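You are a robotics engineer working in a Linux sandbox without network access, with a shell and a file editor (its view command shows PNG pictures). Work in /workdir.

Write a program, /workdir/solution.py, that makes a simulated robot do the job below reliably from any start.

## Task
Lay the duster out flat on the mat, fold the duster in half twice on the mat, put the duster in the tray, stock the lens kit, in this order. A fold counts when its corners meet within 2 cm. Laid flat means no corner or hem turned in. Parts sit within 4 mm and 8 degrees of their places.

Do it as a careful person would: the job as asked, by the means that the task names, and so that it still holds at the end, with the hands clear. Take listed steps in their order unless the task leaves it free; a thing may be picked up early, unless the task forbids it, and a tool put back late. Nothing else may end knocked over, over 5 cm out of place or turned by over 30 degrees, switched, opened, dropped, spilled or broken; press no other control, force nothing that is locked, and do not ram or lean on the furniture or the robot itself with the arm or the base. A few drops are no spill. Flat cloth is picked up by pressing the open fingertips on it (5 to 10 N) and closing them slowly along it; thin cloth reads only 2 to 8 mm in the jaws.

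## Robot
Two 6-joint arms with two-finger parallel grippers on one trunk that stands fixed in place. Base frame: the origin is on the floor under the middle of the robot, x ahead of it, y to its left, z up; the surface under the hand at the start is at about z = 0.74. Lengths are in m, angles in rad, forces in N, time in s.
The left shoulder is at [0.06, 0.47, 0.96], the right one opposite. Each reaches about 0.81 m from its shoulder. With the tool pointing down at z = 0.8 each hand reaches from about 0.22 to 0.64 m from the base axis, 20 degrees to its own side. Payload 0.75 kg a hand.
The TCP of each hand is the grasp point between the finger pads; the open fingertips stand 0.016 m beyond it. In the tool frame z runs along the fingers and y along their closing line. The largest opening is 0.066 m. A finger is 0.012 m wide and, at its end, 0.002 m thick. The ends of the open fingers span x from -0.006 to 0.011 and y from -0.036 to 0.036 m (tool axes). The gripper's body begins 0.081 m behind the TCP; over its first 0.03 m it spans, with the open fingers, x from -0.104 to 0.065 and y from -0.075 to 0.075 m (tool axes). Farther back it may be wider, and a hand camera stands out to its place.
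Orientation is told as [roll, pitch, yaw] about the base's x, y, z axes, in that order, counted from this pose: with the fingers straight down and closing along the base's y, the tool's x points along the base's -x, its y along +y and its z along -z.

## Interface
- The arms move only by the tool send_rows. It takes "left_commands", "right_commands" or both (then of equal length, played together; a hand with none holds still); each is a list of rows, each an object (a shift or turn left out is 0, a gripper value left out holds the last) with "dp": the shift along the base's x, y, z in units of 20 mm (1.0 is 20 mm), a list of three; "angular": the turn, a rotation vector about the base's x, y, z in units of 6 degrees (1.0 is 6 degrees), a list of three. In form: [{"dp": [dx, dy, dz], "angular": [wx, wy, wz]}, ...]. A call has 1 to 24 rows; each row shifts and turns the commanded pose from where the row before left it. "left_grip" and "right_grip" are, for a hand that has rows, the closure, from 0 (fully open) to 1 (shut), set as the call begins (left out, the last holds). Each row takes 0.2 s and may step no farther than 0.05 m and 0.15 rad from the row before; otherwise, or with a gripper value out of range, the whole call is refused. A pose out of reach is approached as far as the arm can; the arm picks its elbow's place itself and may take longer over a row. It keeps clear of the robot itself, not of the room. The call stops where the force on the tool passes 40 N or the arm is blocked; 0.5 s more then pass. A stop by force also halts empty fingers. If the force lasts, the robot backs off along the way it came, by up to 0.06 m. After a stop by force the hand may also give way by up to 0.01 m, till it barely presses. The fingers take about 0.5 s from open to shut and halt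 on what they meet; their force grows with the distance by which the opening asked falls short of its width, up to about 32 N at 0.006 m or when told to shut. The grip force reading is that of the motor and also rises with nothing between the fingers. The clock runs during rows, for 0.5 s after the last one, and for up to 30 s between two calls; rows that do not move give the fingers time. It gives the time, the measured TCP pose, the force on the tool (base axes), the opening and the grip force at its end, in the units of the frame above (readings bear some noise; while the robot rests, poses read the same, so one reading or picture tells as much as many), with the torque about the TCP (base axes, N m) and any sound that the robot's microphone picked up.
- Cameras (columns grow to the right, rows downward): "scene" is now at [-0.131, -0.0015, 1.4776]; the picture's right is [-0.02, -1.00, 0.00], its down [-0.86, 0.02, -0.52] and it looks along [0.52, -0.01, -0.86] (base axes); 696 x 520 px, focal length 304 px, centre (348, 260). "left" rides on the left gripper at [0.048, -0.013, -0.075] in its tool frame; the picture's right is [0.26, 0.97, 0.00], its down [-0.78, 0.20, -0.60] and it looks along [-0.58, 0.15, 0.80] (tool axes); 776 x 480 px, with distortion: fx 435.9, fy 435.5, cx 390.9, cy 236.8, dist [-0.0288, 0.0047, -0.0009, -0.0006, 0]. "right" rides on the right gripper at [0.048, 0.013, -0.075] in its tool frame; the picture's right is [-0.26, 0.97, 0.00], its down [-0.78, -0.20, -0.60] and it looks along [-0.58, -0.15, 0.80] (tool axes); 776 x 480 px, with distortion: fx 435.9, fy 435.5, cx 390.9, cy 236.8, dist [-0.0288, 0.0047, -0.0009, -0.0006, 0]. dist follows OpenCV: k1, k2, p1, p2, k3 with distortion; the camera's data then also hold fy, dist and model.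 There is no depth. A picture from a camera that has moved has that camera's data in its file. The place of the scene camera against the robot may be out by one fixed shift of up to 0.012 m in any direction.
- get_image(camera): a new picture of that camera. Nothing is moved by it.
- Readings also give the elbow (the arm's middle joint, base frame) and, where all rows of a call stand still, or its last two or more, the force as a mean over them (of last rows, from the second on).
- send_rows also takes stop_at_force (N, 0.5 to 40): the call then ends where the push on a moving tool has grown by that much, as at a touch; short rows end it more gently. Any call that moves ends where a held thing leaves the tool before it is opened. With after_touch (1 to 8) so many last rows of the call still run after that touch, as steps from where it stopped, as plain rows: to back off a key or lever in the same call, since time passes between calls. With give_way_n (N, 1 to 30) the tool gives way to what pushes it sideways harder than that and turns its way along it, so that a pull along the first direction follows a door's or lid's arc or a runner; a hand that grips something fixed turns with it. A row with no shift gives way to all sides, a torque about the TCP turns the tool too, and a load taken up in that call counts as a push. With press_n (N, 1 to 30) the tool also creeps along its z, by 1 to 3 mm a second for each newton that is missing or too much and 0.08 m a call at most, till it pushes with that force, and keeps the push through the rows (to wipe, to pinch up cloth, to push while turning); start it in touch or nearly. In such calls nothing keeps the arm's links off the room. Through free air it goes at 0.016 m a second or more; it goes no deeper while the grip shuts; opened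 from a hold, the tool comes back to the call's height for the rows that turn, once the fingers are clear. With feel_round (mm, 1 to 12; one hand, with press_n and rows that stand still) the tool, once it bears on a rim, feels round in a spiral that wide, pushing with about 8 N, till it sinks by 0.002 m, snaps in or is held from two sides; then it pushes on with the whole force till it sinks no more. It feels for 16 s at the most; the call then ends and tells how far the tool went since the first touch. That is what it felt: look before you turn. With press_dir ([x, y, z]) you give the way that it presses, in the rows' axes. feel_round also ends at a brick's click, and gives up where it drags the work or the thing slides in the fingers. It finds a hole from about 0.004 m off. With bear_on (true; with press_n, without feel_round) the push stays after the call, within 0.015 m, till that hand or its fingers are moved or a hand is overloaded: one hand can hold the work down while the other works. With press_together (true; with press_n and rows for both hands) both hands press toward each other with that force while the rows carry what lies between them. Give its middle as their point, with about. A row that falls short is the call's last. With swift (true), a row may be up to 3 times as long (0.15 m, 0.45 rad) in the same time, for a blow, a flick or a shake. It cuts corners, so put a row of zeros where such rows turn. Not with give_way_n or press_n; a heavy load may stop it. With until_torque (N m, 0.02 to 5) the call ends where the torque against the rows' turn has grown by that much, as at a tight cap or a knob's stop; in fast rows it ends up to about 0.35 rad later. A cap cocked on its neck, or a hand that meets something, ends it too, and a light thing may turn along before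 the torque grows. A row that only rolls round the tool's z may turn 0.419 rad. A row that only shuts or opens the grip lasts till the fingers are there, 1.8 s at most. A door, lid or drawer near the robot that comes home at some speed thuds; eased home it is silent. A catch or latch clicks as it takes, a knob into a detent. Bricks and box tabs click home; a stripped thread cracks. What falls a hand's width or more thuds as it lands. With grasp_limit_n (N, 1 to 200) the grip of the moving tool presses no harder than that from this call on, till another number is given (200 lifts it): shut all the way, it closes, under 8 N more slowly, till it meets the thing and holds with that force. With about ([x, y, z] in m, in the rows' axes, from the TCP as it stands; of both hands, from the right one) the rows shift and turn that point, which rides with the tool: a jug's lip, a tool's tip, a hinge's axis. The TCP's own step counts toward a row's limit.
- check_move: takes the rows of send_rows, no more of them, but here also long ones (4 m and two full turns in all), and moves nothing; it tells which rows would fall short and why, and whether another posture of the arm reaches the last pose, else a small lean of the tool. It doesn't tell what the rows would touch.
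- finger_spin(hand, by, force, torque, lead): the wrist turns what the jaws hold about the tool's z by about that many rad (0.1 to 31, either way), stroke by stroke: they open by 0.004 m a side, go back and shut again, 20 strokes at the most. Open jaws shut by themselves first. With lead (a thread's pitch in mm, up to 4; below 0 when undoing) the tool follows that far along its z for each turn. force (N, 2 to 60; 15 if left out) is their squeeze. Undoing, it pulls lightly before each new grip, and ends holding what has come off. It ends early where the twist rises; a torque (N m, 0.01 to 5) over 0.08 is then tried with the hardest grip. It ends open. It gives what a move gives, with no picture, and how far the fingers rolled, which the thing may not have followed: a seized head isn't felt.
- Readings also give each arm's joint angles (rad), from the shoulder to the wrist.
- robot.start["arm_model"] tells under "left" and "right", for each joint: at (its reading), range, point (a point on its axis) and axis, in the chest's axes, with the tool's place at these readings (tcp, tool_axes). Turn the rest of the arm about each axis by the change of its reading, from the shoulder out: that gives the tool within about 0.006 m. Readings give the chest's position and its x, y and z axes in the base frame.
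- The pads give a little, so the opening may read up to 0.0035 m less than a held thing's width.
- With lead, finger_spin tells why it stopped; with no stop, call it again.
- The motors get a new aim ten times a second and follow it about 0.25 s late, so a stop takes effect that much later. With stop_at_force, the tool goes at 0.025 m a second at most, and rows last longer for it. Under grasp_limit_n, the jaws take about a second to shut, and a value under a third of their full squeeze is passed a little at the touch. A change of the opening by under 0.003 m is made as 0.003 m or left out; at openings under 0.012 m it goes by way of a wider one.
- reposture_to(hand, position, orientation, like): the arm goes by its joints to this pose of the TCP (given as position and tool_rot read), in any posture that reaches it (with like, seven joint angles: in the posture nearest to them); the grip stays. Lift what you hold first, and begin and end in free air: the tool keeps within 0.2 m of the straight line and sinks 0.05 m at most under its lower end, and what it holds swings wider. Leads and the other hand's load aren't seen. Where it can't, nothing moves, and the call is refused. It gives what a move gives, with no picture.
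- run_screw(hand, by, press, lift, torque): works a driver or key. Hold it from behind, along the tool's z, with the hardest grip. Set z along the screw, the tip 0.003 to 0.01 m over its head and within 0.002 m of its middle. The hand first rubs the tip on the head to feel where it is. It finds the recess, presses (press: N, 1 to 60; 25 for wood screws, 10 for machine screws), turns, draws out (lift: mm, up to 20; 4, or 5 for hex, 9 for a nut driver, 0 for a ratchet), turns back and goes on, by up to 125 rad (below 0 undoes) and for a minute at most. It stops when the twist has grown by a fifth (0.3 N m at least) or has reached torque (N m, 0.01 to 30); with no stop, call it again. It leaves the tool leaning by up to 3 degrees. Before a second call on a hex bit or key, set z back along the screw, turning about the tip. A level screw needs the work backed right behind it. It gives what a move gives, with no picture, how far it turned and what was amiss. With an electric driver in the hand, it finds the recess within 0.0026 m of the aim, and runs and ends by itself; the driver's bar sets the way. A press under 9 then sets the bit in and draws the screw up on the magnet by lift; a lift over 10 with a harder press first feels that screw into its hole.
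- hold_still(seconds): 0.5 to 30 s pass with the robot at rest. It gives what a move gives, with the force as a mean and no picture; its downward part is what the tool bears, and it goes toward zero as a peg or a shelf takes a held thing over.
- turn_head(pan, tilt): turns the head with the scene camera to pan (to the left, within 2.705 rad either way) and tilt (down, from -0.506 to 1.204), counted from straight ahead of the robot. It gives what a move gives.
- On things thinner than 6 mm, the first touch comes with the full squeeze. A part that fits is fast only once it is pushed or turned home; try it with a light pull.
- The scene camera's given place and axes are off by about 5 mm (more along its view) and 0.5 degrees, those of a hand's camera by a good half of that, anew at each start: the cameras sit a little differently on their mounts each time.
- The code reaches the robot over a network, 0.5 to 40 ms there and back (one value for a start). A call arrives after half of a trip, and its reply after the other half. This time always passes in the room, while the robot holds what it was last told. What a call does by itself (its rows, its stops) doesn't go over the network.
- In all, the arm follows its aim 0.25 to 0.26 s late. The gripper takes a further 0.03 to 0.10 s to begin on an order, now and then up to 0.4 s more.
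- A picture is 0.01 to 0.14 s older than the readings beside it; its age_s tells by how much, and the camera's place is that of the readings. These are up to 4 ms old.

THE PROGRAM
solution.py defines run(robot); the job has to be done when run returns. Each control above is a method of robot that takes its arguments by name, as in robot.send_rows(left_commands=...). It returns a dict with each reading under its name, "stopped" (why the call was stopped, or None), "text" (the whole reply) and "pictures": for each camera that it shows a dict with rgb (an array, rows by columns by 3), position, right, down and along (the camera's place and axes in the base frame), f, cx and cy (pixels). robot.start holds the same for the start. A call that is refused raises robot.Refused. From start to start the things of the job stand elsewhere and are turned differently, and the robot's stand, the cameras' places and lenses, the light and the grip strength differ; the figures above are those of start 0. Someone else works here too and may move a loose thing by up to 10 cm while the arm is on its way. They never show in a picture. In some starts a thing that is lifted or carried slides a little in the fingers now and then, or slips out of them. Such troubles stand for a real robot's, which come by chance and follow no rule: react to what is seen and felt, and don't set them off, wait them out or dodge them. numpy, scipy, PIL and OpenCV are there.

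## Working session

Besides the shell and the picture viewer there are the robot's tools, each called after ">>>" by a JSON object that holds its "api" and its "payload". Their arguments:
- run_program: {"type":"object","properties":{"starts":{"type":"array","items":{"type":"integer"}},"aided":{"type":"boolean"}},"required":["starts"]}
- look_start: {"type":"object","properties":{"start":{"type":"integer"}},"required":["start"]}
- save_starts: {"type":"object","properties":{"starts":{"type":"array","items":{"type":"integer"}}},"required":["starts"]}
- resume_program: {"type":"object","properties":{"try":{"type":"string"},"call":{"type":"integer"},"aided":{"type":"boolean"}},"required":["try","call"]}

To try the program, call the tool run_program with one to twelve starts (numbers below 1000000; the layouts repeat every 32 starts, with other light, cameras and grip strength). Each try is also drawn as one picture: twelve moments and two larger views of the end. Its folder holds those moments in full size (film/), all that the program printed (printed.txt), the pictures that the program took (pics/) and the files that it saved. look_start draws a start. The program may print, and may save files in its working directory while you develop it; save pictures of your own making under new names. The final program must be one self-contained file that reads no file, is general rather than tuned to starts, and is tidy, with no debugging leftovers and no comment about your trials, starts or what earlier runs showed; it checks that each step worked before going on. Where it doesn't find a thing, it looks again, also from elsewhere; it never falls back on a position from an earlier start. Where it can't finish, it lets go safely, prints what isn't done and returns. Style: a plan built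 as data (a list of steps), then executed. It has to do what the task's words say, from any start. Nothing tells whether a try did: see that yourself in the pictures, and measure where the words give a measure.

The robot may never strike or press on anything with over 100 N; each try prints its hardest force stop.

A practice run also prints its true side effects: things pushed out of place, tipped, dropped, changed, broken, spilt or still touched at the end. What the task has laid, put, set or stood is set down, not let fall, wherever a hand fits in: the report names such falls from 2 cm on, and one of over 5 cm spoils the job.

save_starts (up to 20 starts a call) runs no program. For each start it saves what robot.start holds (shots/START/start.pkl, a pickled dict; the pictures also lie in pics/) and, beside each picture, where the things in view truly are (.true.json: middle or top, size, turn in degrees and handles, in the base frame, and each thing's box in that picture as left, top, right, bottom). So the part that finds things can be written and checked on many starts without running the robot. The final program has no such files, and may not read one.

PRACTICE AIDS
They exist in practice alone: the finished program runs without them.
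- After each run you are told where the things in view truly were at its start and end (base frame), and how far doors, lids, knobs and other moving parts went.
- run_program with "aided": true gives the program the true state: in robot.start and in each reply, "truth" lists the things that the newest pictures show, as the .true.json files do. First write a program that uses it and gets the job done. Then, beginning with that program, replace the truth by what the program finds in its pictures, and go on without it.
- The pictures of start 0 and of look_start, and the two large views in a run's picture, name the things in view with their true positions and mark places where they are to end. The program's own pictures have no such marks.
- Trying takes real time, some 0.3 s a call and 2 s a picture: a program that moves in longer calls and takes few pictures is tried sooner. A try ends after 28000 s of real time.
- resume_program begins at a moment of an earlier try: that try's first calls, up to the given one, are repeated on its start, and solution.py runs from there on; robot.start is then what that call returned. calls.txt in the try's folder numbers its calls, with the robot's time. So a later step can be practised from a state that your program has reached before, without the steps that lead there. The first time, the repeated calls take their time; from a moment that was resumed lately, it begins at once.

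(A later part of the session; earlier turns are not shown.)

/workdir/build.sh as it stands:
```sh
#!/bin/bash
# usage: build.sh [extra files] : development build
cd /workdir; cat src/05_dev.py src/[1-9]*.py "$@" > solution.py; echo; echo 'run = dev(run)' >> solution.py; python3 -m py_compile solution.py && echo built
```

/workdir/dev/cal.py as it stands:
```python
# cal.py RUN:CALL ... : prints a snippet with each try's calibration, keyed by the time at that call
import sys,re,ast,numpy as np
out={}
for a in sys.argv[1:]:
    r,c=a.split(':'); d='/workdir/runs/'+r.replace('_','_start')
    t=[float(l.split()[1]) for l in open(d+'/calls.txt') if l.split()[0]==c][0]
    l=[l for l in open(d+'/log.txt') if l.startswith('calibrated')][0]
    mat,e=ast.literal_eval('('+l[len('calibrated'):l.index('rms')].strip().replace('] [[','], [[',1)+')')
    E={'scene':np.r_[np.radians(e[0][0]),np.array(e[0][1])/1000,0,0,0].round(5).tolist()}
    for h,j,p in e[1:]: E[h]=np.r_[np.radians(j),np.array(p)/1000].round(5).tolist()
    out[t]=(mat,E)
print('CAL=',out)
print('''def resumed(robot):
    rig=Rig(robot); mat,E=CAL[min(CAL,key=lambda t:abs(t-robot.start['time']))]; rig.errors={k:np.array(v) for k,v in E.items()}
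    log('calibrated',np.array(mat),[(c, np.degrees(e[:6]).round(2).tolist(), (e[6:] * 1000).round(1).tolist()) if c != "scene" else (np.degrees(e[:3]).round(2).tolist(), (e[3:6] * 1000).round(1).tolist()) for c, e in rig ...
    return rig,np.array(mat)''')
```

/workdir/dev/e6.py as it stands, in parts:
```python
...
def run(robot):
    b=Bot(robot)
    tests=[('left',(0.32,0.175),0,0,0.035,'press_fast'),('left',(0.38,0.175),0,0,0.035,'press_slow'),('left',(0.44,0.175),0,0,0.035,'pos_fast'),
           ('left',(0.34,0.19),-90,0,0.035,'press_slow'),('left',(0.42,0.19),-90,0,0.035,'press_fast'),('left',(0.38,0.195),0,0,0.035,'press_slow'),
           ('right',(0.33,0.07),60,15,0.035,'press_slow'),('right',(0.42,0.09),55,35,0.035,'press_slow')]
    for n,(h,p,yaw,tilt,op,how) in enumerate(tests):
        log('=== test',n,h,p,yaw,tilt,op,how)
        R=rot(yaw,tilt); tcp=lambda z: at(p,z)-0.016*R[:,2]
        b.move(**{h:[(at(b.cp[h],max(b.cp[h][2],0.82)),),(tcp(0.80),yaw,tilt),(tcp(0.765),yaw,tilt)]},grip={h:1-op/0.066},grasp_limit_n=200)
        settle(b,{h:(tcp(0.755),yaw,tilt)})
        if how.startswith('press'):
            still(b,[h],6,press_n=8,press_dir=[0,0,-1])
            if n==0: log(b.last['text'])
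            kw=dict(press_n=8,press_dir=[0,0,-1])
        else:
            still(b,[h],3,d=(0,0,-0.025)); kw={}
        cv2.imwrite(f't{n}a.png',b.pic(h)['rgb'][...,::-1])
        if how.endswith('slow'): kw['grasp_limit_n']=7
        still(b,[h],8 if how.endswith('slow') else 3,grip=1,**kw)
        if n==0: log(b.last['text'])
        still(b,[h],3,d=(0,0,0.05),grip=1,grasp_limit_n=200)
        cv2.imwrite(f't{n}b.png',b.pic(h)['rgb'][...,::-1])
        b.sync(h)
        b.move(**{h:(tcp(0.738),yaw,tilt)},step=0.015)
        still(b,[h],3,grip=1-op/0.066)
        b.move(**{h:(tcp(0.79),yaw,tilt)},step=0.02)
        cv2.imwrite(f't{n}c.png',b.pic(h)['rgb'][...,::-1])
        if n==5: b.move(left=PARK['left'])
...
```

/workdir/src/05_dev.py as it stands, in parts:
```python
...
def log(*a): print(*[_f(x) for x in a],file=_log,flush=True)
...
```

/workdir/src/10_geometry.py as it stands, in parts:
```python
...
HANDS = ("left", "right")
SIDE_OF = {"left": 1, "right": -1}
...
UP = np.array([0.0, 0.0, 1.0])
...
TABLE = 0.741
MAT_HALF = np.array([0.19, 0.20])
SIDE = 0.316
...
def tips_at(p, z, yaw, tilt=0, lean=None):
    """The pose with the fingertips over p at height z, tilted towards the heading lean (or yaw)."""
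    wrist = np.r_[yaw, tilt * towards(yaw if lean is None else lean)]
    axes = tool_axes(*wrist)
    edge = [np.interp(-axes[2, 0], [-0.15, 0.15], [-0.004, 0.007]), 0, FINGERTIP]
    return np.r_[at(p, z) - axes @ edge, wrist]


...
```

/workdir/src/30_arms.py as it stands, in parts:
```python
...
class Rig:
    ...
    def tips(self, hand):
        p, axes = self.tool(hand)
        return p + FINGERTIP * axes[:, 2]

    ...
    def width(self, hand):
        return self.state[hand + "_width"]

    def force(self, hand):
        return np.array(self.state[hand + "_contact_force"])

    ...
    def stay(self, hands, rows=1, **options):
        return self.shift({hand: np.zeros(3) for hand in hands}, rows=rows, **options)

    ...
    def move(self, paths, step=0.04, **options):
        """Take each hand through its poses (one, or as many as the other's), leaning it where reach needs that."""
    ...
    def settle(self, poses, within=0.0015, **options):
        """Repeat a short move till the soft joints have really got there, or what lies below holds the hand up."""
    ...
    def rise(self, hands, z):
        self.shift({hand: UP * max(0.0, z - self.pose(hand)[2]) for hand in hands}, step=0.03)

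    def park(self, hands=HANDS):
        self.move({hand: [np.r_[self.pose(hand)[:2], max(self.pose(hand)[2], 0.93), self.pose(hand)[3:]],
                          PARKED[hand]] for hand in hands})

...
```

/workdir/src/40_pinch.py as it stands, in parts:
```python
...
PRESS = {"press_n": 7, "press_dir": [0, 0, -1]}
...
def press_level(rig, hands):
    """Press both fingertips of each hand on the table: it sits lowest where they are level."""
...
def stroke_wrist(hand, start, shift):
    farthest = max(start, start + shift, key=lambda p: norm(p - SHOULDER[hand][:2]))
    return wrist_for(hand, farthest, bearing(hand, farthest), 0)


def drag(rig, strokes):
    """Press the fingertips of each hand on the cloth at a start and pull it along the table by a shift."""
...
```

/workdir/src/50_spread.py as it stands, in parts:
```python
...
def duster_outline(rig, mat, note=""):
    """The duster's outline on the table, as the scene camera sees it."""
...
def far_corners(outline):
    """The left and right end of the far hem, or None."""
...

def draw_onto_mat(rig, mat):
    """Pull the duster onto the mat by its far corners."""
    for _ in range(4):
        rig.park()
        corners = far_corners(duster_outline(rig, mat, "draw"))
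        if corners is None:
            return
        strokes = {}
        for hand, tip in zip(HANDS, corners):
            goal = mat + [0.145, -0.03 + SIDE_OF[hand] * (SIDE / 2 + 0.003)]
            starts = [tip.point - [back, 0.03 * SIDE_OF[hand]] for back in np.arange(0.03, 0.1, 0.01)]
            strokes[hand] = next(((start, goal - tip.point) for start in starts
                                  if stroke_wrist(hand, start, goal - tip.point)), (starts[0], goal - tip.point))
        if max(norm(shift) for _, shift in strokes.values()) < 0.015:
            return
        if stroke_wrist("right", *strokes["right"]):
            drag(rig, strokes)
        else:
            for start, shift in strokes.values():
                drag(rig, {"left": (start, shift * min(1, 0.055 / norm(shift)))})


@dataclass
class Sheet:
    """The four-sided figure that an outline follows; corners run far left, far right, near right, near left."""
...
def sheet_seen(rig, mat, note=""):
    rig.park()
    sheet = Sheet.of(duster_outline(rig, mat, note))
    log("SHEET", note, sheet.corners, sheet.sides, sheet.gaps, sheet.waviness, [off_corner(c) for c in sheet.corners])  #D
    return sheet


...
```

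View /workdir/pics/a.png

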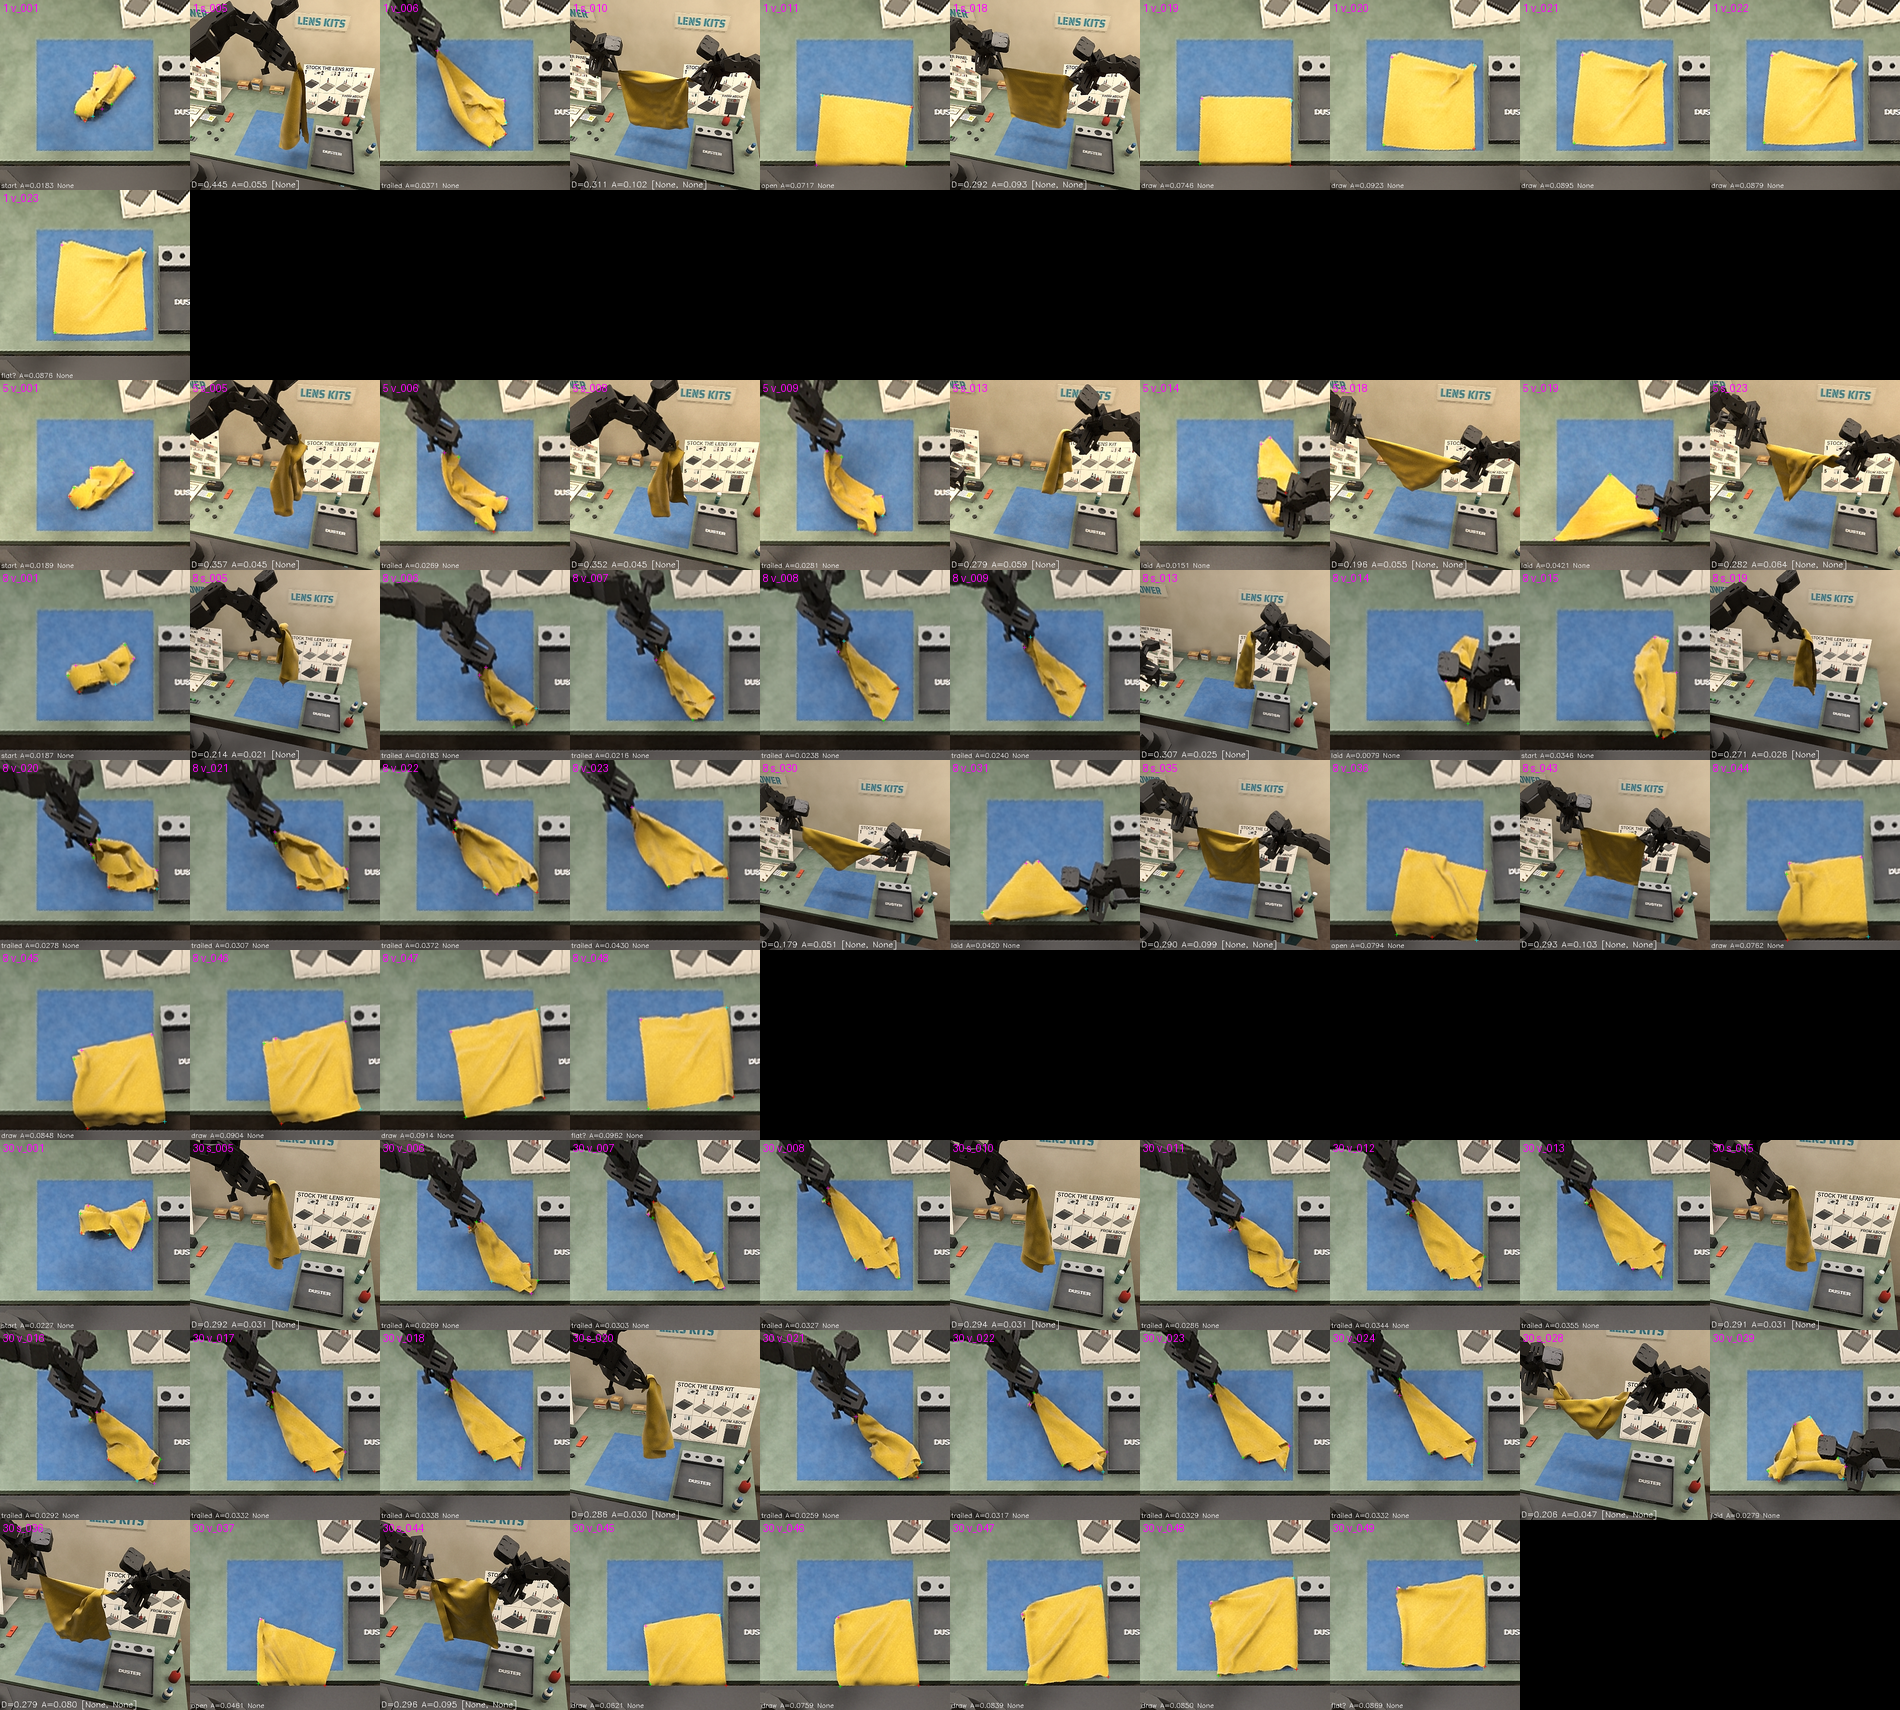

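```bash
cd /workdir && python3 dev/m.py 022_0,022_12,022_4 12 160 v,s
```

```text
(1920, 1280)
```

View /workdir/pics/a.png

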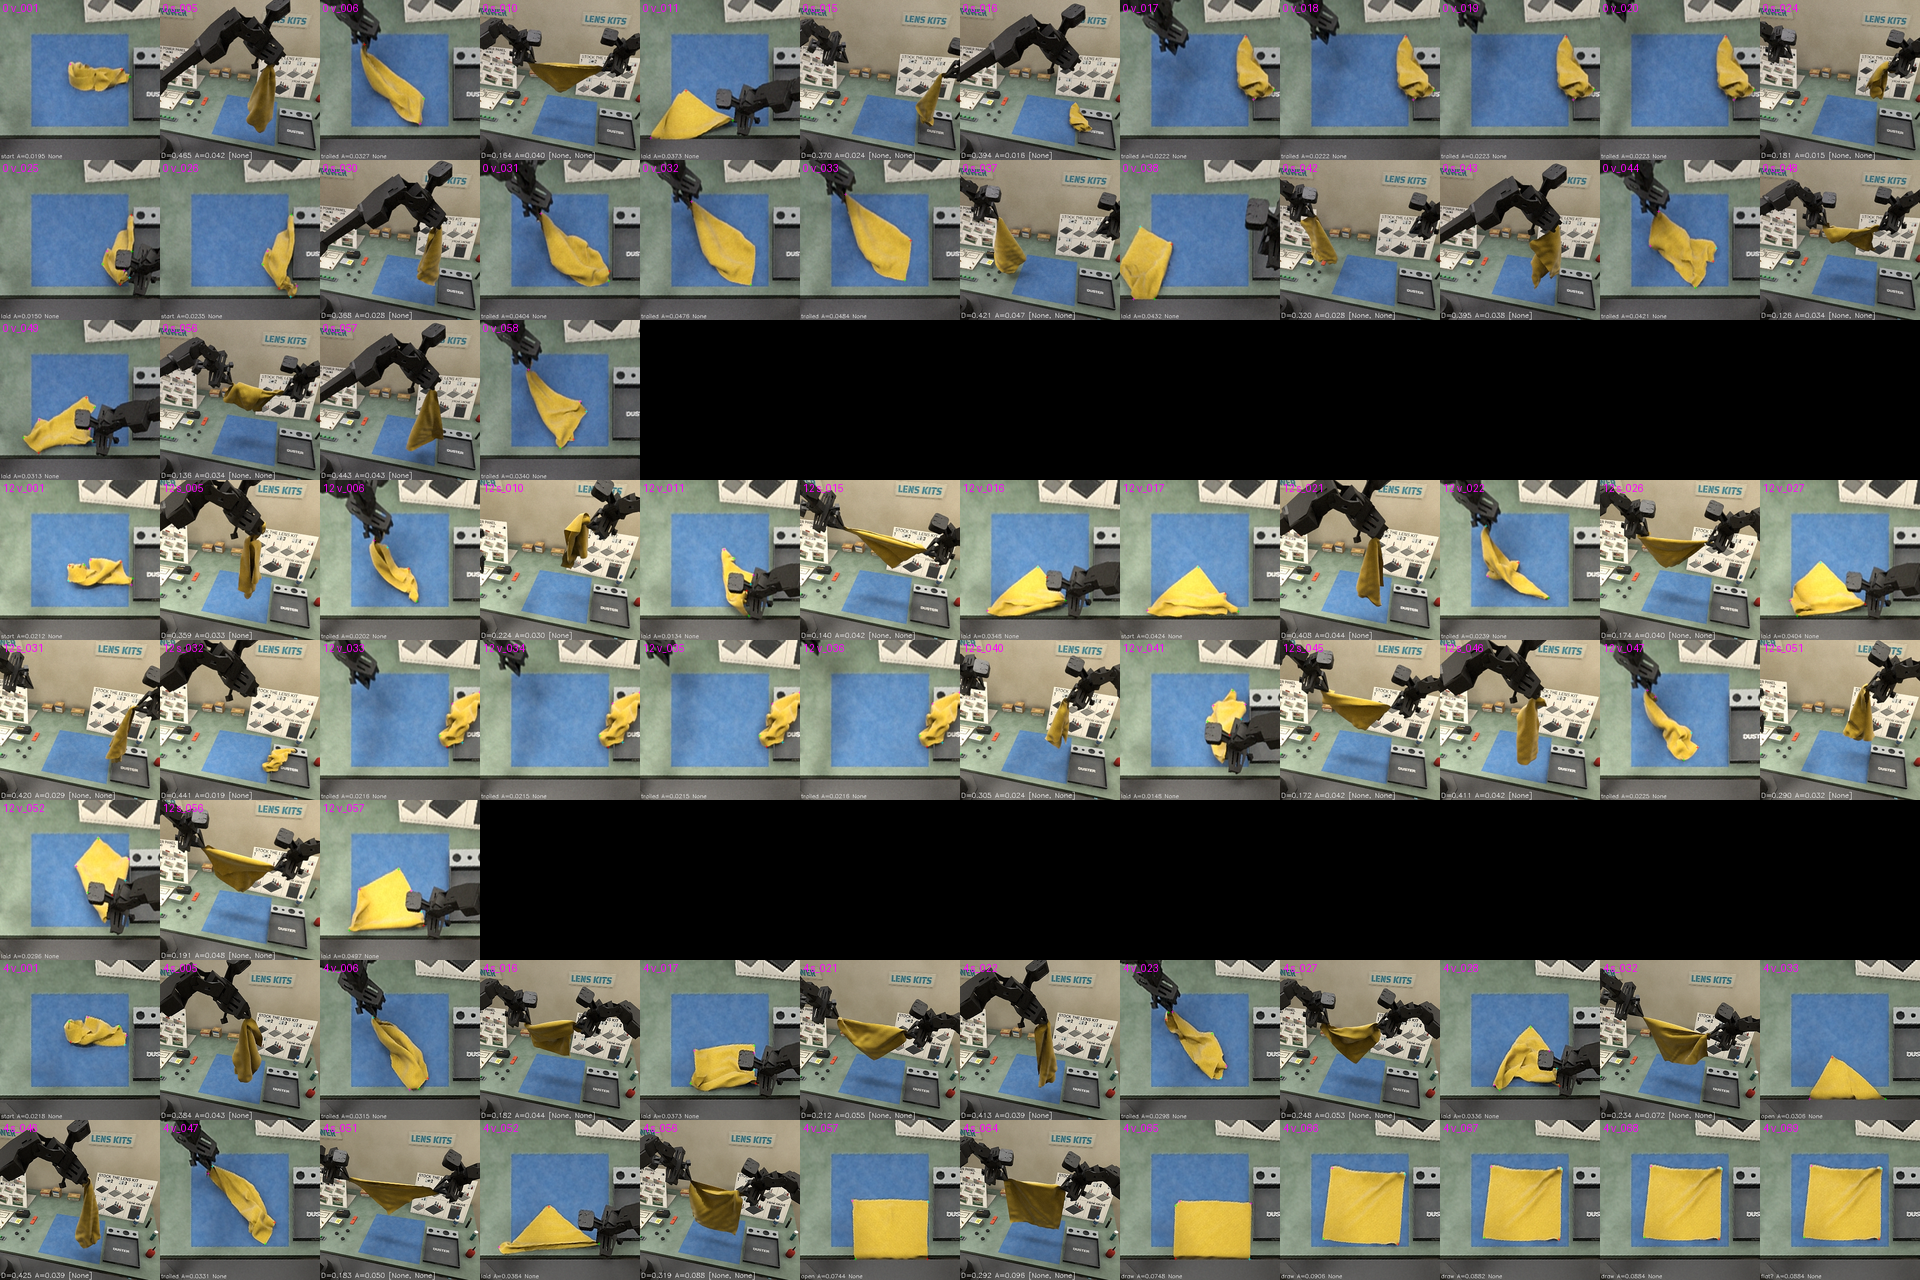

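```bash
cd /workdir && for x in 0:s_015 12:s_031 0:s_037; do s=${x%%:*}; p=${x##*:}; echo == $x; grep -B26 -A3 "pic $p" runs/022_start$s/log.txt | grep -E "^  >|PINCH|stretch|ROUND" | sed -E 's/ F\[[^]]*\]//g; s/stopped in row.*force on the tool changed.*/STOPF/' | tail -17 | cut -c1-210; done; grep -h PINCH runs/022_start*/log.txt | awk '{print $(NF-1)}' | sort -n | uniq -c | tr '\n' ' '
```

```text
== 0:s_015
  > 76 100.9 l [0.412, 0.236, 0.759] [3, 0, 0] w0.0474/0.0  
  > 78 106.5 l [0.415, 0.237, 0.759] [3, 1, 0] w0.0014/2.2  
  > 79 107.6 l [0.408, 0.241, 0.801] [3, -1, 1] w0.0007/0.1 stopped in row 3 (left hand): the held thing left the tool; the commanded pose is now the measured o 
PINCH left 0.048 [2.621, 0] 0.0007 None
ROUND 107.6 ['left', 'right'] 1
  > 81 111.8 l [0.423, 0.191, 1.153] [85, 27, -19] w0.0007/0.0 r [0.421, -0.041, 1.152] [85, 24, 28] w0.0021/12.5  
  > 82 113.0 l [0.422, 0.194, 1.159] [85, 27, -19] w0.0007/0.0 r [0.423, -0.047, 1.157] [85, 24, 29] w0.0021/12.0 STOPF
stretch 0.2197 0.2287
  > 83 114.4 l [0.422, 0.2, 1.154] [85, 27, -19] w0.0007/0.0 r [0.422, -0.051, 1.151] [86, 24, 29] w0.0021/12.3 STOPF
stretch 0.2287 0.2381
  > 84 117.9 l [0.425, 0.255, 1.153] [85, 26, -19] w0.0007/0.1 r [0.422, -0.106, 1.147] [86, 23, 28] w0.0021/12.4  
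stretch 0.2381 0.3485
  > 85 121.0 l [0.426, 0.307, 1.154] [85, 26, -19] w0.0007/0.0 r [0.421, -0.157, 1.149] [86, 23, 29] w0.0021/12.1  
stretch 0.3485 0.4518
  > 87 122.0 r [0.421, -0.157, 1.149] [86, 23, 29] w0.0301/0.0  
  > 88 122.7 r [0.421, -0.157, 1.149] [86, 23, 29] w0.0301/0.1  
ROUND 122.7 ['left'] 1
== 12:s_031
  > 153 204.8 l [0.439, 0.22, 0.765] [2, 0, 0] w0.048/0.0  
  > 154 207.1 l [0.442, 0.219, 0.759] [2, 1, -4] w0.048/0.2  
  > 155 208.5 l [0.441, 0.221, 0.759] [2, 0, 4] w0.0476/0.0  
  > 156 209.6 l [0.441, 0.222, 0.757] [2, 0, 1] w0.0472/0.1  
  > 157 210.7 l [0.441, 0.222, 0.757] [2, 0, 0] w0.0476/0.0  
  > 159 216.3 l [0.442, 0.221, 0.757] [2, 0, 0] w0.001/0.3  
  > 160 217.4 l [0.436, 0.224, 0.798] [2, -2, 1] w0.001/0.0  
PINCH left 0.048 [2.0002, 0] 0.001 None
ROUND 217.4 ['left', 'right'] 1
  > 162 221.8 l [0.431, 0.235, 1.164] [85, 29, -15] w0.001/0.1 r [0.425, 0.006, 1.149] [85, 27, 35] w0.012/28.2  
  > 163 225.3 l [0.432, 0.293, 1.175] [85, 30, -15] w0.001/0.0 r [0.424, -0.053, 1.154] [85, 28, 36] w0.012/28.1  
stretch 0.2162 0.3337
  > 164 228.9 l [0.434, 0.353, 1.178] [86, 31, -16] w0.001/0.1 r [0.422, -0.113, 1.155] [85, 28, 37] w0.012/27.9  
stretch 0.3337 0.4529
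  > 166 229.9 r [0.422, -0.113, 1.155] [85, 28, 37] w0.03/0.0  
  > 167 230.6 r [0.422, -0.113, 1.155] [85, 28, 37] w0.03/0.1  
ROUND 230.6 ['left'] 1
== 0:s_037
  > 162 227.6 r [0.316, -0.0, 0.788] [37, 0, 1] w0.0476/0.1  
  > 163 228.5 r [0.316, -0.002, 0.764] [37, 0, 0] w0.0476/0.1  
  > 164 229.2 r [0.318, 0.001, 0.766] [37, 0, 0] w0.0476/0.0  
  > 165 231.5 r [0.323, 0.0, 0.757] [36, 3, -3] w0.0471/0.1  
  > 166 232.8 r [0.324, 0.002, 0.757] [36, -2, 3] w0.0481/1.0  
  > 167 233.9 r [0.324, 0.001, 0.756] [36, 0, 1] w0.0476/0.1  
  > 169 239.5 r [0.325, 0.003, 0.756] [36, 0, 1] w0.0014/1.8  
  > 170 240.6 r [0.322, -0.003, 0.787] [36, -1, -1] w0.0007/0.0 stopped in row 3 (right hand): the held thing left the tool; the commanded pose is now the measured  
PINCH right 0.048 [36.6367, 0] 0.0007 None
ROUND 240.6 ['left', 'right'] 0
  > 172 244.0 l [0.423, 0.271, 1.169] [-90, 30, -17] w0.0023/3.7 r [0.422, -0.041, 1.155] [85, 23, 29] w0.0007/0.0  
  > 173 247.5 l [0.423, 0.329, 1.173] [-90, 29, -18] w0.0023/3.6 r [0.423, -0.101, 1.16] [86, 23, 29] w0.0007/0.0  
stretch 0.2996 0.4178
  > 174 249.0 l [0.422, 0.346, 1.173] [-90, 29, -18] w0.0023/4.4 r [0.423, -0.118, 1.16] [86, 23, 29] w0.0007/0.0  
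stretch 0.4178 0.4518
  > 176 252.5 l [0.692, 0.335, 1.207] [-90, 68, -15] w0.0023/3.9 r [0.691, -0.107, 1.209] [86, 68, 40] w0.0007/0.0  SHORT and out of reach, approached as far as the arm can: row 13 (row 13: the arm is stretched
  > 177 257.8 l [0.282, 0.343, 0.965] [-90, 23, -12] w0.0023/4.5 r [0.285, -0.111, 0.962] [85, 14, 20] w0.0007/0.0  
     38 0.0       2 0.0007       2 0.001       1 0.0016       2 0.0017       5 0.0018       8 0.0019       8 0.002       4 0.0021       6 0.0022       3 0.0023       2 0.0024       2 0.0025       1 0.0027       1 0.0028       1 0.0029       1 0.0032       1 0.0043       1 0.0065       1 0.0122       1 0.0124 
```

```bash
cd /workdir && cat > dev/grips.py <<'E'
import sys,glob,re
for d in sorted(glob.glob(f'/workdir/runs/{sys.argv[1]}_*')):
    L=open(d+'/log.txt').read().split('\n'); out=[]
    def w(l,h):
        m=re.search(rf' {h} \[[^]]*\] \[[^]]*\] F\[[^]]*\] w([\d.]+)/([\d.]+)',l); return m and (float(m[1]),float(m[2]))
    for i,l in enumerate(L):
        if l.startswith('PINCH'):
            h=l.split()[1][0]
            prev=[x for x in L[:i] if x.startswith('  >') and w(x,h)][-4:]
            prev=[x for x in prev if w(x,h)[0]<0.03]
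            nxt=[x for x in L[i:] if x.startswith('  >') and w(x,h)][:1]
            out.append(h+':'+' '.join(f"{w(x,h)[0]*1000:.1f}/{w(x,h)[1]:.0f}{'!' if 'left the tool' in x else '*' if 'stopped' in x else ''}" for x in prev)+' > '+' '.join(f"{w(x,h)[0]*1000:.1f}/{w(x,h)[1]:.0f}" for x in nxt))
    print(d.split('/')[-1],' | '.join(out[:int(sys.argv[2]) if len(sys.argv)>2 else 99]))
E
python3 dev/grips.py 022 7; python3 dev/grips.py 021 5; sed -n 76,80p runs/022_start0/calls.txt | cut -c1-250
```

```text
022_start0 l:1.8/32 1.8/32 > 1.8/32 | r:2.1/12 2.1/12 > 2.1/13 | l:1.4/2 0.7/0! > 0.7/0 | r:2.8/13 2.5/12 > 2.5/13 | l:3.0/6 2.3/3 > 2.3/4 | r:1.4/2 0.7/0! > 0.7/0 | l:3.9/10 2.8/6 > 2.8/6
022_start1 l:1.9/12 1.9/13 > 1.5/11 | r:1.9/6 1.9/6 > 1.9/6 | l:2.8/6 2.2/4 > 2.2/4 | r:1.9/12 1.9/13 > 1.9/12
022_start12 l:1.8/28 1.8/29 > 2.0/29 | r:3.2/29 3.2/29 > 3.0/29 | l:12.4/29 12.4/29 > 11.6/30 | l:2.0/29 > 2.0/29 | r:12.2/28 12.2/29 > 12.0/28 | l:1.0/0 1.0/0 > 1.0/0 | r:6.0/21 1.8/9 > 1.8/8
022_start2 l:3.2/33 2.5/33 > 2.5/33 | r:0.0/26 0.0/26 > 65.8/0 | r:0.0/22 0.0/22 > 66.0/0 | r:0.0/24 0.0/24 > 0.0/24 | r:0.0/26 0.0/26 > 64.8/0 | r:0.0/27 0.0/26 > 66.0/0 | r:0.0/25 0.0/25 > 0.0/25
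022_start30 l:2.3/33 2.3/33 > 2.3/33 | r:1.6/33 1.6/33 > 1.6/32 | l:0.0/26 0.0/26 > 65.9/0 | l:2.0/16 2.0/16 > 1.6/14 | l:8.6/23 2.7/4 > 2.7/4 | r:2.0/33 2.0/33 > 2.0/33
022_start4 l:2.6/33 1.7/33 > 1.7/33 | r:0.0/23 0.0/23 > 65.8/0 | r:21.1/0* 0.0/26 0.0/26 > 65.6/0 | r:4.3/4 2.0/33 > 2.0/33 | l:2.2/13 2.0/13 > 2.0/12 | r:2.4/13 2.4/13 > 2.4/12 | l:2.0/9 1.9/9 > 1.7/8
022_start5 l:2.9/22 2.9/22 > 2.9/21 | r:2.3/7 2.1/7 > 2.1/6 | l:2.0/22 2.0/22 > 2.0/22 | l:2.5/6 2.0/4 > 1.8/4
022_start8 l:7.9/16 4.3/4 > 4.1/4 | r:2.4/5 2.2/4 > 2.2/5 | l:6.7/17 6.5/16 > 6.5/16 | r:0.0/26 0.0/26 > 66.0/0 | r:1.7/33 1.7/33 > 1.7/33 | l:3.6/5 1.0/33 > 1.0/34 | l:1.9/33 1.9/33 > 1.9/33
021_start1 l:0.9/2 0.3/0! > 65.7/0 | l:2.2/10 2.2/10 > 2.2/9 | r:4.0/16 1.9/33 > 1.9/33 | l:2.5/4 2.2/4 > 2.2/4 | l:0.0/26 0.0/26 > 66.0/0
021_start12 l:3.6/28 2.0/29 > 1.8/29 | r:2.8/4 1.8/29 > 1.8/29 | l:4.2/5 4.0/4 > 4.0/4 | l:0.0/22 0.0/23 > 65.8/0 | l:1.8/29 1.8/28 > 1.6/29
021_start2 l:5.0/8 2.2/32 > 2.2/33 | r:3.0/4 2.7/4 > 2.0/33 | l:0.0/25 0.0/26 > 66.0/0 | l:2.2/7 2.0/5 > 2.0/4 | l:3.5/9 3.0/7 > 2.2/5
021_start30 l:6.6/18 2.3/33 > 2.3/33 | r:3.1/4 2.0/33 > 2.0/33 | l:3.9/8 2.0/33 > 2.0/34 | r:2.7/8 2.7/7 > 2.7/8 | l:2.0/4 2.0/4 > 2.0/3
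021_start5 l:3.4/3 3.2/3 > 3.2/3
021_start8 l:2.4/33 2.4/33 > 2.4/33
76 100.9 s send_rows
77 100.9 s get_image
78 106.5 s send_rows
79 107.6 s send_rows
80 107.6 s get_image
```

```bash
cd /workdir && python3 dev/m.py 022_2 8 240 v,p,h 6 24; grep -n -m1 -B14 "PINCH right" runs/022_start2/log.txt | cut -c1-150; grep -n "pic v_019\|pic v_011" -B1 runs/022_start1/log.txt | cut -c1-100; grep -B4 "pic v_019" runs/022_start1/log.txt | head -2 | cut -c1-40
```

```text
(1920, 720)
51-  > 52 61.8 r [0.369, -0.027, 0.804] [7, 1, 2] F[-5.0, -1.9, 10.5] w0.048/0.1  SHORT  reach, approached as far as the arm can: row 1 (row 1: the ar
52-  > 53 62.5 r [0.369, -0.027, 0.804] [7, 1, 2] F[-4.6, -1.6, 10.3] w0.048/0.1  SHORT  reach, approached as far as the arm can: row 1 (row 1: the ar
53-  > 54 63.3 r [0.369, -0.027, 0.803] [7, 1, 2] F[-5.3, -2.3, 10.1] w0.048/0.1  SHORT  reach, approached as far as the arm can: row 1 (row 1: the ar
54-  > 55 64.0 r [0.369, -0.027, 0.803] [7, 1, 2] F[-5.7, -0.6, 10.4] w0.048/0.0  SHORT  reach, approached as far as the arm can: row 1 (row 1: the ar
55-  > 56 64.8 r [0.369, -0.027, 0.803] [7, 1, 2] F[-4.5, -1.1, 10.1] w0.048/0.1  SHORT  reach, approached as far as the arm can: row 1 (row 1: the ar
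56-  > 57 65.5 r [0.369, -0.027, 0.803] [7, 0, 2] F[-5.4, -1.1, 10.6] w0.048/0.1  SHORT  reach, approached as far as the arm can: row 1 (row 1: the ar
57-  > 58 67.8 r [0.374, -0.032, 0.806] [6, 1, -4] F[-3.9, -3.3, 8.9] w0.048/0.0  
58-  > 59 69.2 r [0.366, -0.024, 0.802] [7, 0, 4] F[-1.1, 3.5, 8.3] w0.048/0.1  
59-  > 60 70.3 r [0.364, -0.026, 0.802] [7, -1, 3] F[-4.7, 0.5, 7.6] w0.048/0.0  
60-level {'right': 3.0} {'right': [3.378, 0.7863]}
61-  pic h_010 r  w48.0 None rt 177
62-  > 62 71.3 r [0.365, -0.026, 0.802] [8, 0, 3] F[-2.9, 1.5, 7.3] w0.0/26.1  
63-  > 63 72.5 r [0.372, -0.041, 0.835] [6, -2, 1] F[0.3, -0.4, -1.5] w0.0/25.7  
64-  pic h_011 r  w0.0 None rt 183
65:PINCH right 0.048 [5.6095, 0] 0.0 None
68-TOP open A=0.0717 None
69:  pic v_011 open A=0.0717 None rt 215
--
105-TOP draw A=0.0746 None
106:  pic v_019 draw A=0.0746 None rt 316
  > 94 134.2 l [0.208, 0.293, 0.779] [-9
  > 95 135.7 l [0.245, 0.294, 0.852] [-9
```

View /workdir/pics/a.png

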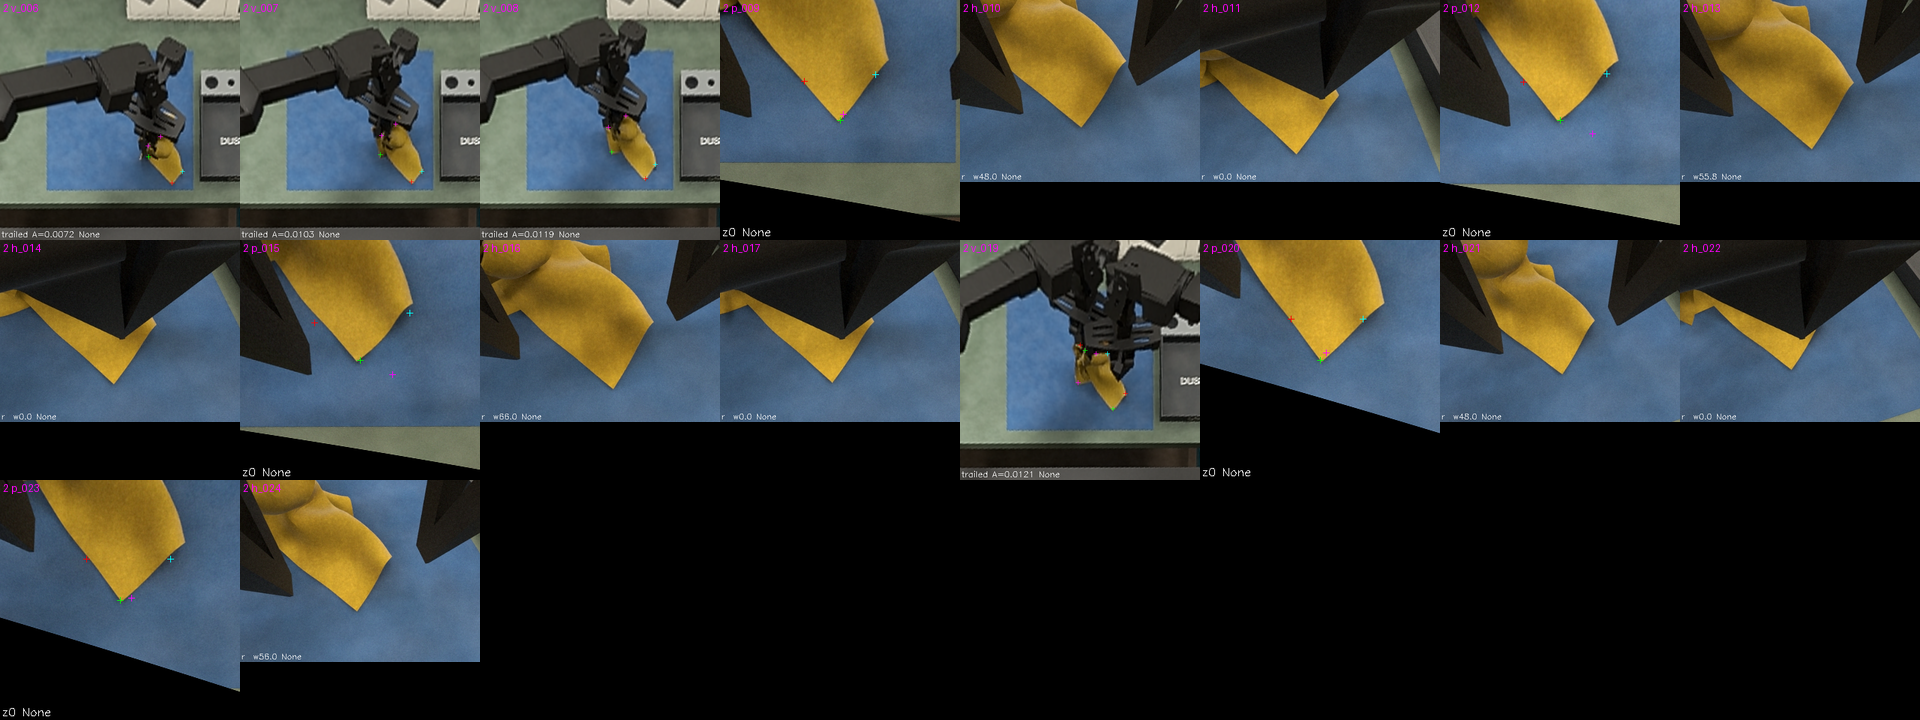

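```bash
cd /workdir && f(){ sed -E 's/ w[0-9.]+\/[0-9.]+//g; s/stopped in row.*force on the tool changed.*/STOPF/' | cut -c1-${1:-200}; }; grep "pic s_005" runs/022_start2/log.txt; grep -B14 "pic v_036" runs/022_start8/log.txt | f 260; grep -B9 "pic v_044" runs/022_start8/log.txt | f 260;  grep -A22 "pic v_045" runs/022_start30/log.txt | f
```

```text
  pic s_005 D=0.143 A=0.008 [None] rt 94
ROUND 211.6 ['left', 'right'] 1
  > 171 215.4 l [0.482, 0.309, 1.164] [85, 32, -9] F[1.1, 0.3, -1.9] r [0.479, 0.072, 1.155] [85, 41, 54] F[2.9, 3.1, 1.6]  
  > 172 218.3 l [0.478, 0.334, 1.169] [84, 32, -11] F[-1.6, -0.2, -2.7] r [0.469, 0.042, 1.16] [86, 41, 55] F[-2.6, -2.0, -2.2] STOPF
stretch 0.2225 0.2772
  > 173 219.6 l [0.478, 0.334, 1.17] [84, 32, -11] F[-0.9, -0.4, -0.6] r [0.466, 0.043, 1.154] [87, 40, 55] F[-1.6, -2.3, -1.4] STOPF
stretch 0.2772 0.2765
  pic s_035 D=0.290 A=0.099 [None, None] rt 549
LAY 0.2705 0.2904 0.0827 0.5744
  > 175 225.1 l [0.289, 0.357, 0.83] [86, -7, -1] F[-2.0, 0.6, -0.5] r [0.293, 0.082, 0.835] [85, -6, 10] F[-0.5, 1.1, -0.2]  
  > 176 226.4 l [0.266, 0.355, 0.778] [85, -29, 1] F[-2.3, 0.7, 0.3] r [0.272, 0.078, 0.782] [84, -23, 13] F[0.6, 0.5, 1.1]  
  > 177 227.3 l [0.267, 0.356, 0.778] [86, -29, 1] F[-1.0, 0.6, 1.0] r [0.27, 0.078, 0.78] [84, -23, 13] F[-0.3, 0.0, 1.6]  
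  > 178 228.9 l [0.304, 0.356, 0.85] [86, -30, 1] F[0.4, -0.4, -1.9] r [0.308, 0.077, 0.857] [85, -24, 13] F[-1.2, -2.0, 1.8]  
  > 179 233.6 l [0.257, 0.447, 1.055] [-10, 8, -1] F[1.3, -1.3, 0.4] r [0.252, -0.325, 1.057] [31, 9, 5] F[1.3, 1.3, 0.7]  
TOP open A=0.0794 None
  pic v_036 open A=0.0794 None rt 578
stretch 0.2426 0.2423
  pic s_043 D=0.293 A=0.103 [None, None] rt 624
LAY 0.2363 0.2927 0.0827 0.5744
  > 206 265.1 l [0.288, 0.32, 0.831] [-90, -8, -1] F[-2.0, 0.1, 1.1] r [0.293, 0.08, 0.837] [85, -6, 10] F[-0.2, 0.6, 1.1]  
  > 207 266.4 l [0.266, 0.321, 0.779] [-90, -29, 1] F[-2.0, 0.9, 1.2] r [0.271, 0.078, 0.786] [84, -23, 14] F[0.7, 0.4, 1.1]  
  > 208 267.3 l [0.267, 0.321, 0.778] [-90, -29, 1] F[-1.8, 0.9, 1.2] r [0.27, 0.078, 0.782] [84, -23, 14] F[0.7, 1.3, 0.8]  
  > 209 268.8 l [0.304, 0.321, 0.851] [-90, -30, 1] F[0.1, 0.2, -1.7] r [0.306, 0.077, 0.854] [85, -24, 13] F[0.6, 0.5, 0.4]  
  > 210 273.1 l [0.257, 0.447, 1.056] [-11, 10, 1] F[0.5, 0.1, 1.0] r [0.254, -0.325, 1.064] [31, 10, 5] F[1.5, 0.5, 0.5]  
TOP draw A=0.0762 None
  pic v_044 draw A=0.0762 None rt 645
  pic v_045 draw A=0.0621 None rt 603
  > 191 246.2 l [0.257, 0.448, 1.053] [-10, 8, -1] F[0.9, -0.3, 1.0]  
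  > 192 248.8 l [0.399, 0.321, 0.781] [-19, 0, 0] F[-1.7, 0.7, 1.2]  
  > 193 249.5 l [0.402, 0.32, 0.764] [-19, 0, 0] F[-2.6, 1.4, 0.1]  
  > 194 251.5 l [0.403, 0.32, 0.756] [-19, 0, 0] F[-5.1, 1.8, 10.4]  
  > 195 254.0 l [0.45, 0.327, 0.756] [-20, 0, 0] F[-8.2, -0.2, 8.5]  
  > 196 255.2 l [0.451, 0.332, 0.806] [-19, -1, 0] F[-0.6, -0.3, -2.6]  
  > 197 255.9 l [0.45, 0.332, 0.82] [-19, -1, 0] F[-0.5, -1.2, -1.7]  
  > 198 258.1 l [0.452, 0.124, 0.796] [-39, 1, -1] F[1.0, -0.6, 0.9]  
  > 199 259.3 l [0.441, 0.123, 0.76] [-39, 0, 0] F[0.2, 1.2, 1.2]  
  > 200 260.0 l [0.438, 0.122, 0.76] [-39, 0, 0] F[0.5, 0.4, -0.2]  
  > 201 260.8 l [0.437, 0.123, 0.76] [-39, -1, 1] F[-0.6, -0.5, 0.2]  
  > 202 261.5 l [0.438, 0.121, 0.76] [-39, 0, 0] F[2.1, -1.7, -1.5]  
  > 203 263.5 l [0.442, 0.118, 0.755] [-39, 1, -1] F[-2.6, 2.5, 8.3]  
  > 204 266.0 l [0.484, 0.106, 0.755] [-40, 0, -1] F[-9.8, 3.2, 8.9]  
  > 205 267.2 l [0.491, 0.121, 0.795] [-39, -1, 0] F[-0.2, 0.4, 0.1]  
  > 206 270.7 l [0.257, 0.442, 1.076] [-11, 13, -1] F[1.1, -0.4, 1.8] r [0.251, -0.331, 1.051] [30, 9, 5] F[1.1, 0.9, 1.5]  
TOP draw A=0.0759 None
  pic v_046 draw A=0.0759 None rt 634
  > 208 271.6 l [0.256, 0.443, 1.075] [-11, 13, 0] F[1.8, -1.3, 0.8]  
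  > 209 274.3 l [0.432, 0.313, 0.78] [-17, 0, 0] F[-0.1, 0.2, 2.3]  
  > 210 275.1 l [0.429, 0.31, 0.764] [-18, -1, 0] F[-2.1, 0.9, 1.3]  
  > 211 275.8 l [0.433, 0.308, 0.764] [-18, 0, 0] F[-3.4, 1.6, 1.5]  
```

```bash
cd /workdir && python3 - <<'E'
p='src/50_spread.py'; s=open(p).read()
a=s.index('def draw_onto_mat'); b=s.index('@dataclass\nclass Sheet')
s=s[:a]+'''def draw_onto_mat(rig, mat):
    """Pull the duster onto the mat by its far corners."""
    for _ in range(8):
        rig.park()
        corners = far_corners(duster_outline(rig, mat, "draw"))
        if corners is None:
            return
        strokes = {}
        for hand, tip in zip(HANDS, corners):
            goal = mat + [SIDE - MAT_HALF[0] + 0.008, -0.034 + SIDE_OF[hand] * (SIDE / 2 + 0.002)]
            strokes[hand] = (tip.point - [0.011, 0.011 * SIDE_OF[hand]], goal - tip.point)
        if max(norm(shift) for _, shift in strokes.values()) < 0.012:
            return
        start, shift = strokes["right"]
        share = next((share for share in np.arange(1, 0.25, -0.05) if stroke_wrist("right", start, share * shift)), 0)
        log("DRAW", strokes, share)  #D
        if share:
            drag(rig, {hand: (start, share * shift) for hand, (start, shift) in strokes.items()})
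        else:
            start, shift = max(strokes.values(), key=lambda stroke: norm(stroke[1]))
            drag(rig, {"left": (start, shift * min(1, 0.04 / norm(shift)))})


'''+s[b:]
open(p,'w').write(s)
E
python3 dev/cal.py 022_1:95 > dev/c.py
cat > dev/x7.py <<'E'
def run(robot):
    rig,mat=resumed(robot); draw_onto_mat(rig,mat); sheet_seen(rig,mat,'drawn')
    H=['left']; z={'left':0}
    def rep(t): log('GRIP',t,rig.width('left'),rig.state['left_grip_force'],rig.force('left'),rig.tips('left')[2],rig.state['time'],rig.state['stopped'])
    for i,v in enumerate('EDAECE'):
        spot=mat+[-0.1+0.035*i,0.04]; pose=tips_at(spot,TABLE+0.009,-20,0)
        rig.move({'left':[pose+np.r_[h*UP,0,0,0] for h in (0.06,0.012)]},grip={'left':0.048}); rig.settle({'left':pose},0.003); press_level(rig,H)
        if v=='E':
            rig.stay(H,grip={'left':0.012},**PRESS); rep('E1'); rig.stay(H,grip=z); rep('E2')
        if v=='D': rig.stay(H,rows=12,grip=z,**PRESS); rep('D')
        if v=='A': rig.stay(H,grip=z,**PRESS); rep('A1'); rig.stay(H,rows=3,grip=z); rep('A2')
        if v=='C': rig.stay(H,grip=z,grasp_limit_n=25,**PRESS); rep('C')
        rig.shift({'left':0.03*UP}); rep('lift'); rig.stay(H,rows=4); rep('rest')
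        rig.shift({'left':-0.025*UP}); rig.stay(H,rows=5,**PRESS); rep('down'); rig.stay(H,grip={'left':0.052},**PRESS,**({'grasp_limit_n':200} if v=='C' else {})); rep('open'); rig.rise(H,0.84)
        if i in (0,5): sheet_seen(rig,mat,'un'+v)
E
./build.sh dev/c.py dev/x7.py
```

```text
built
```

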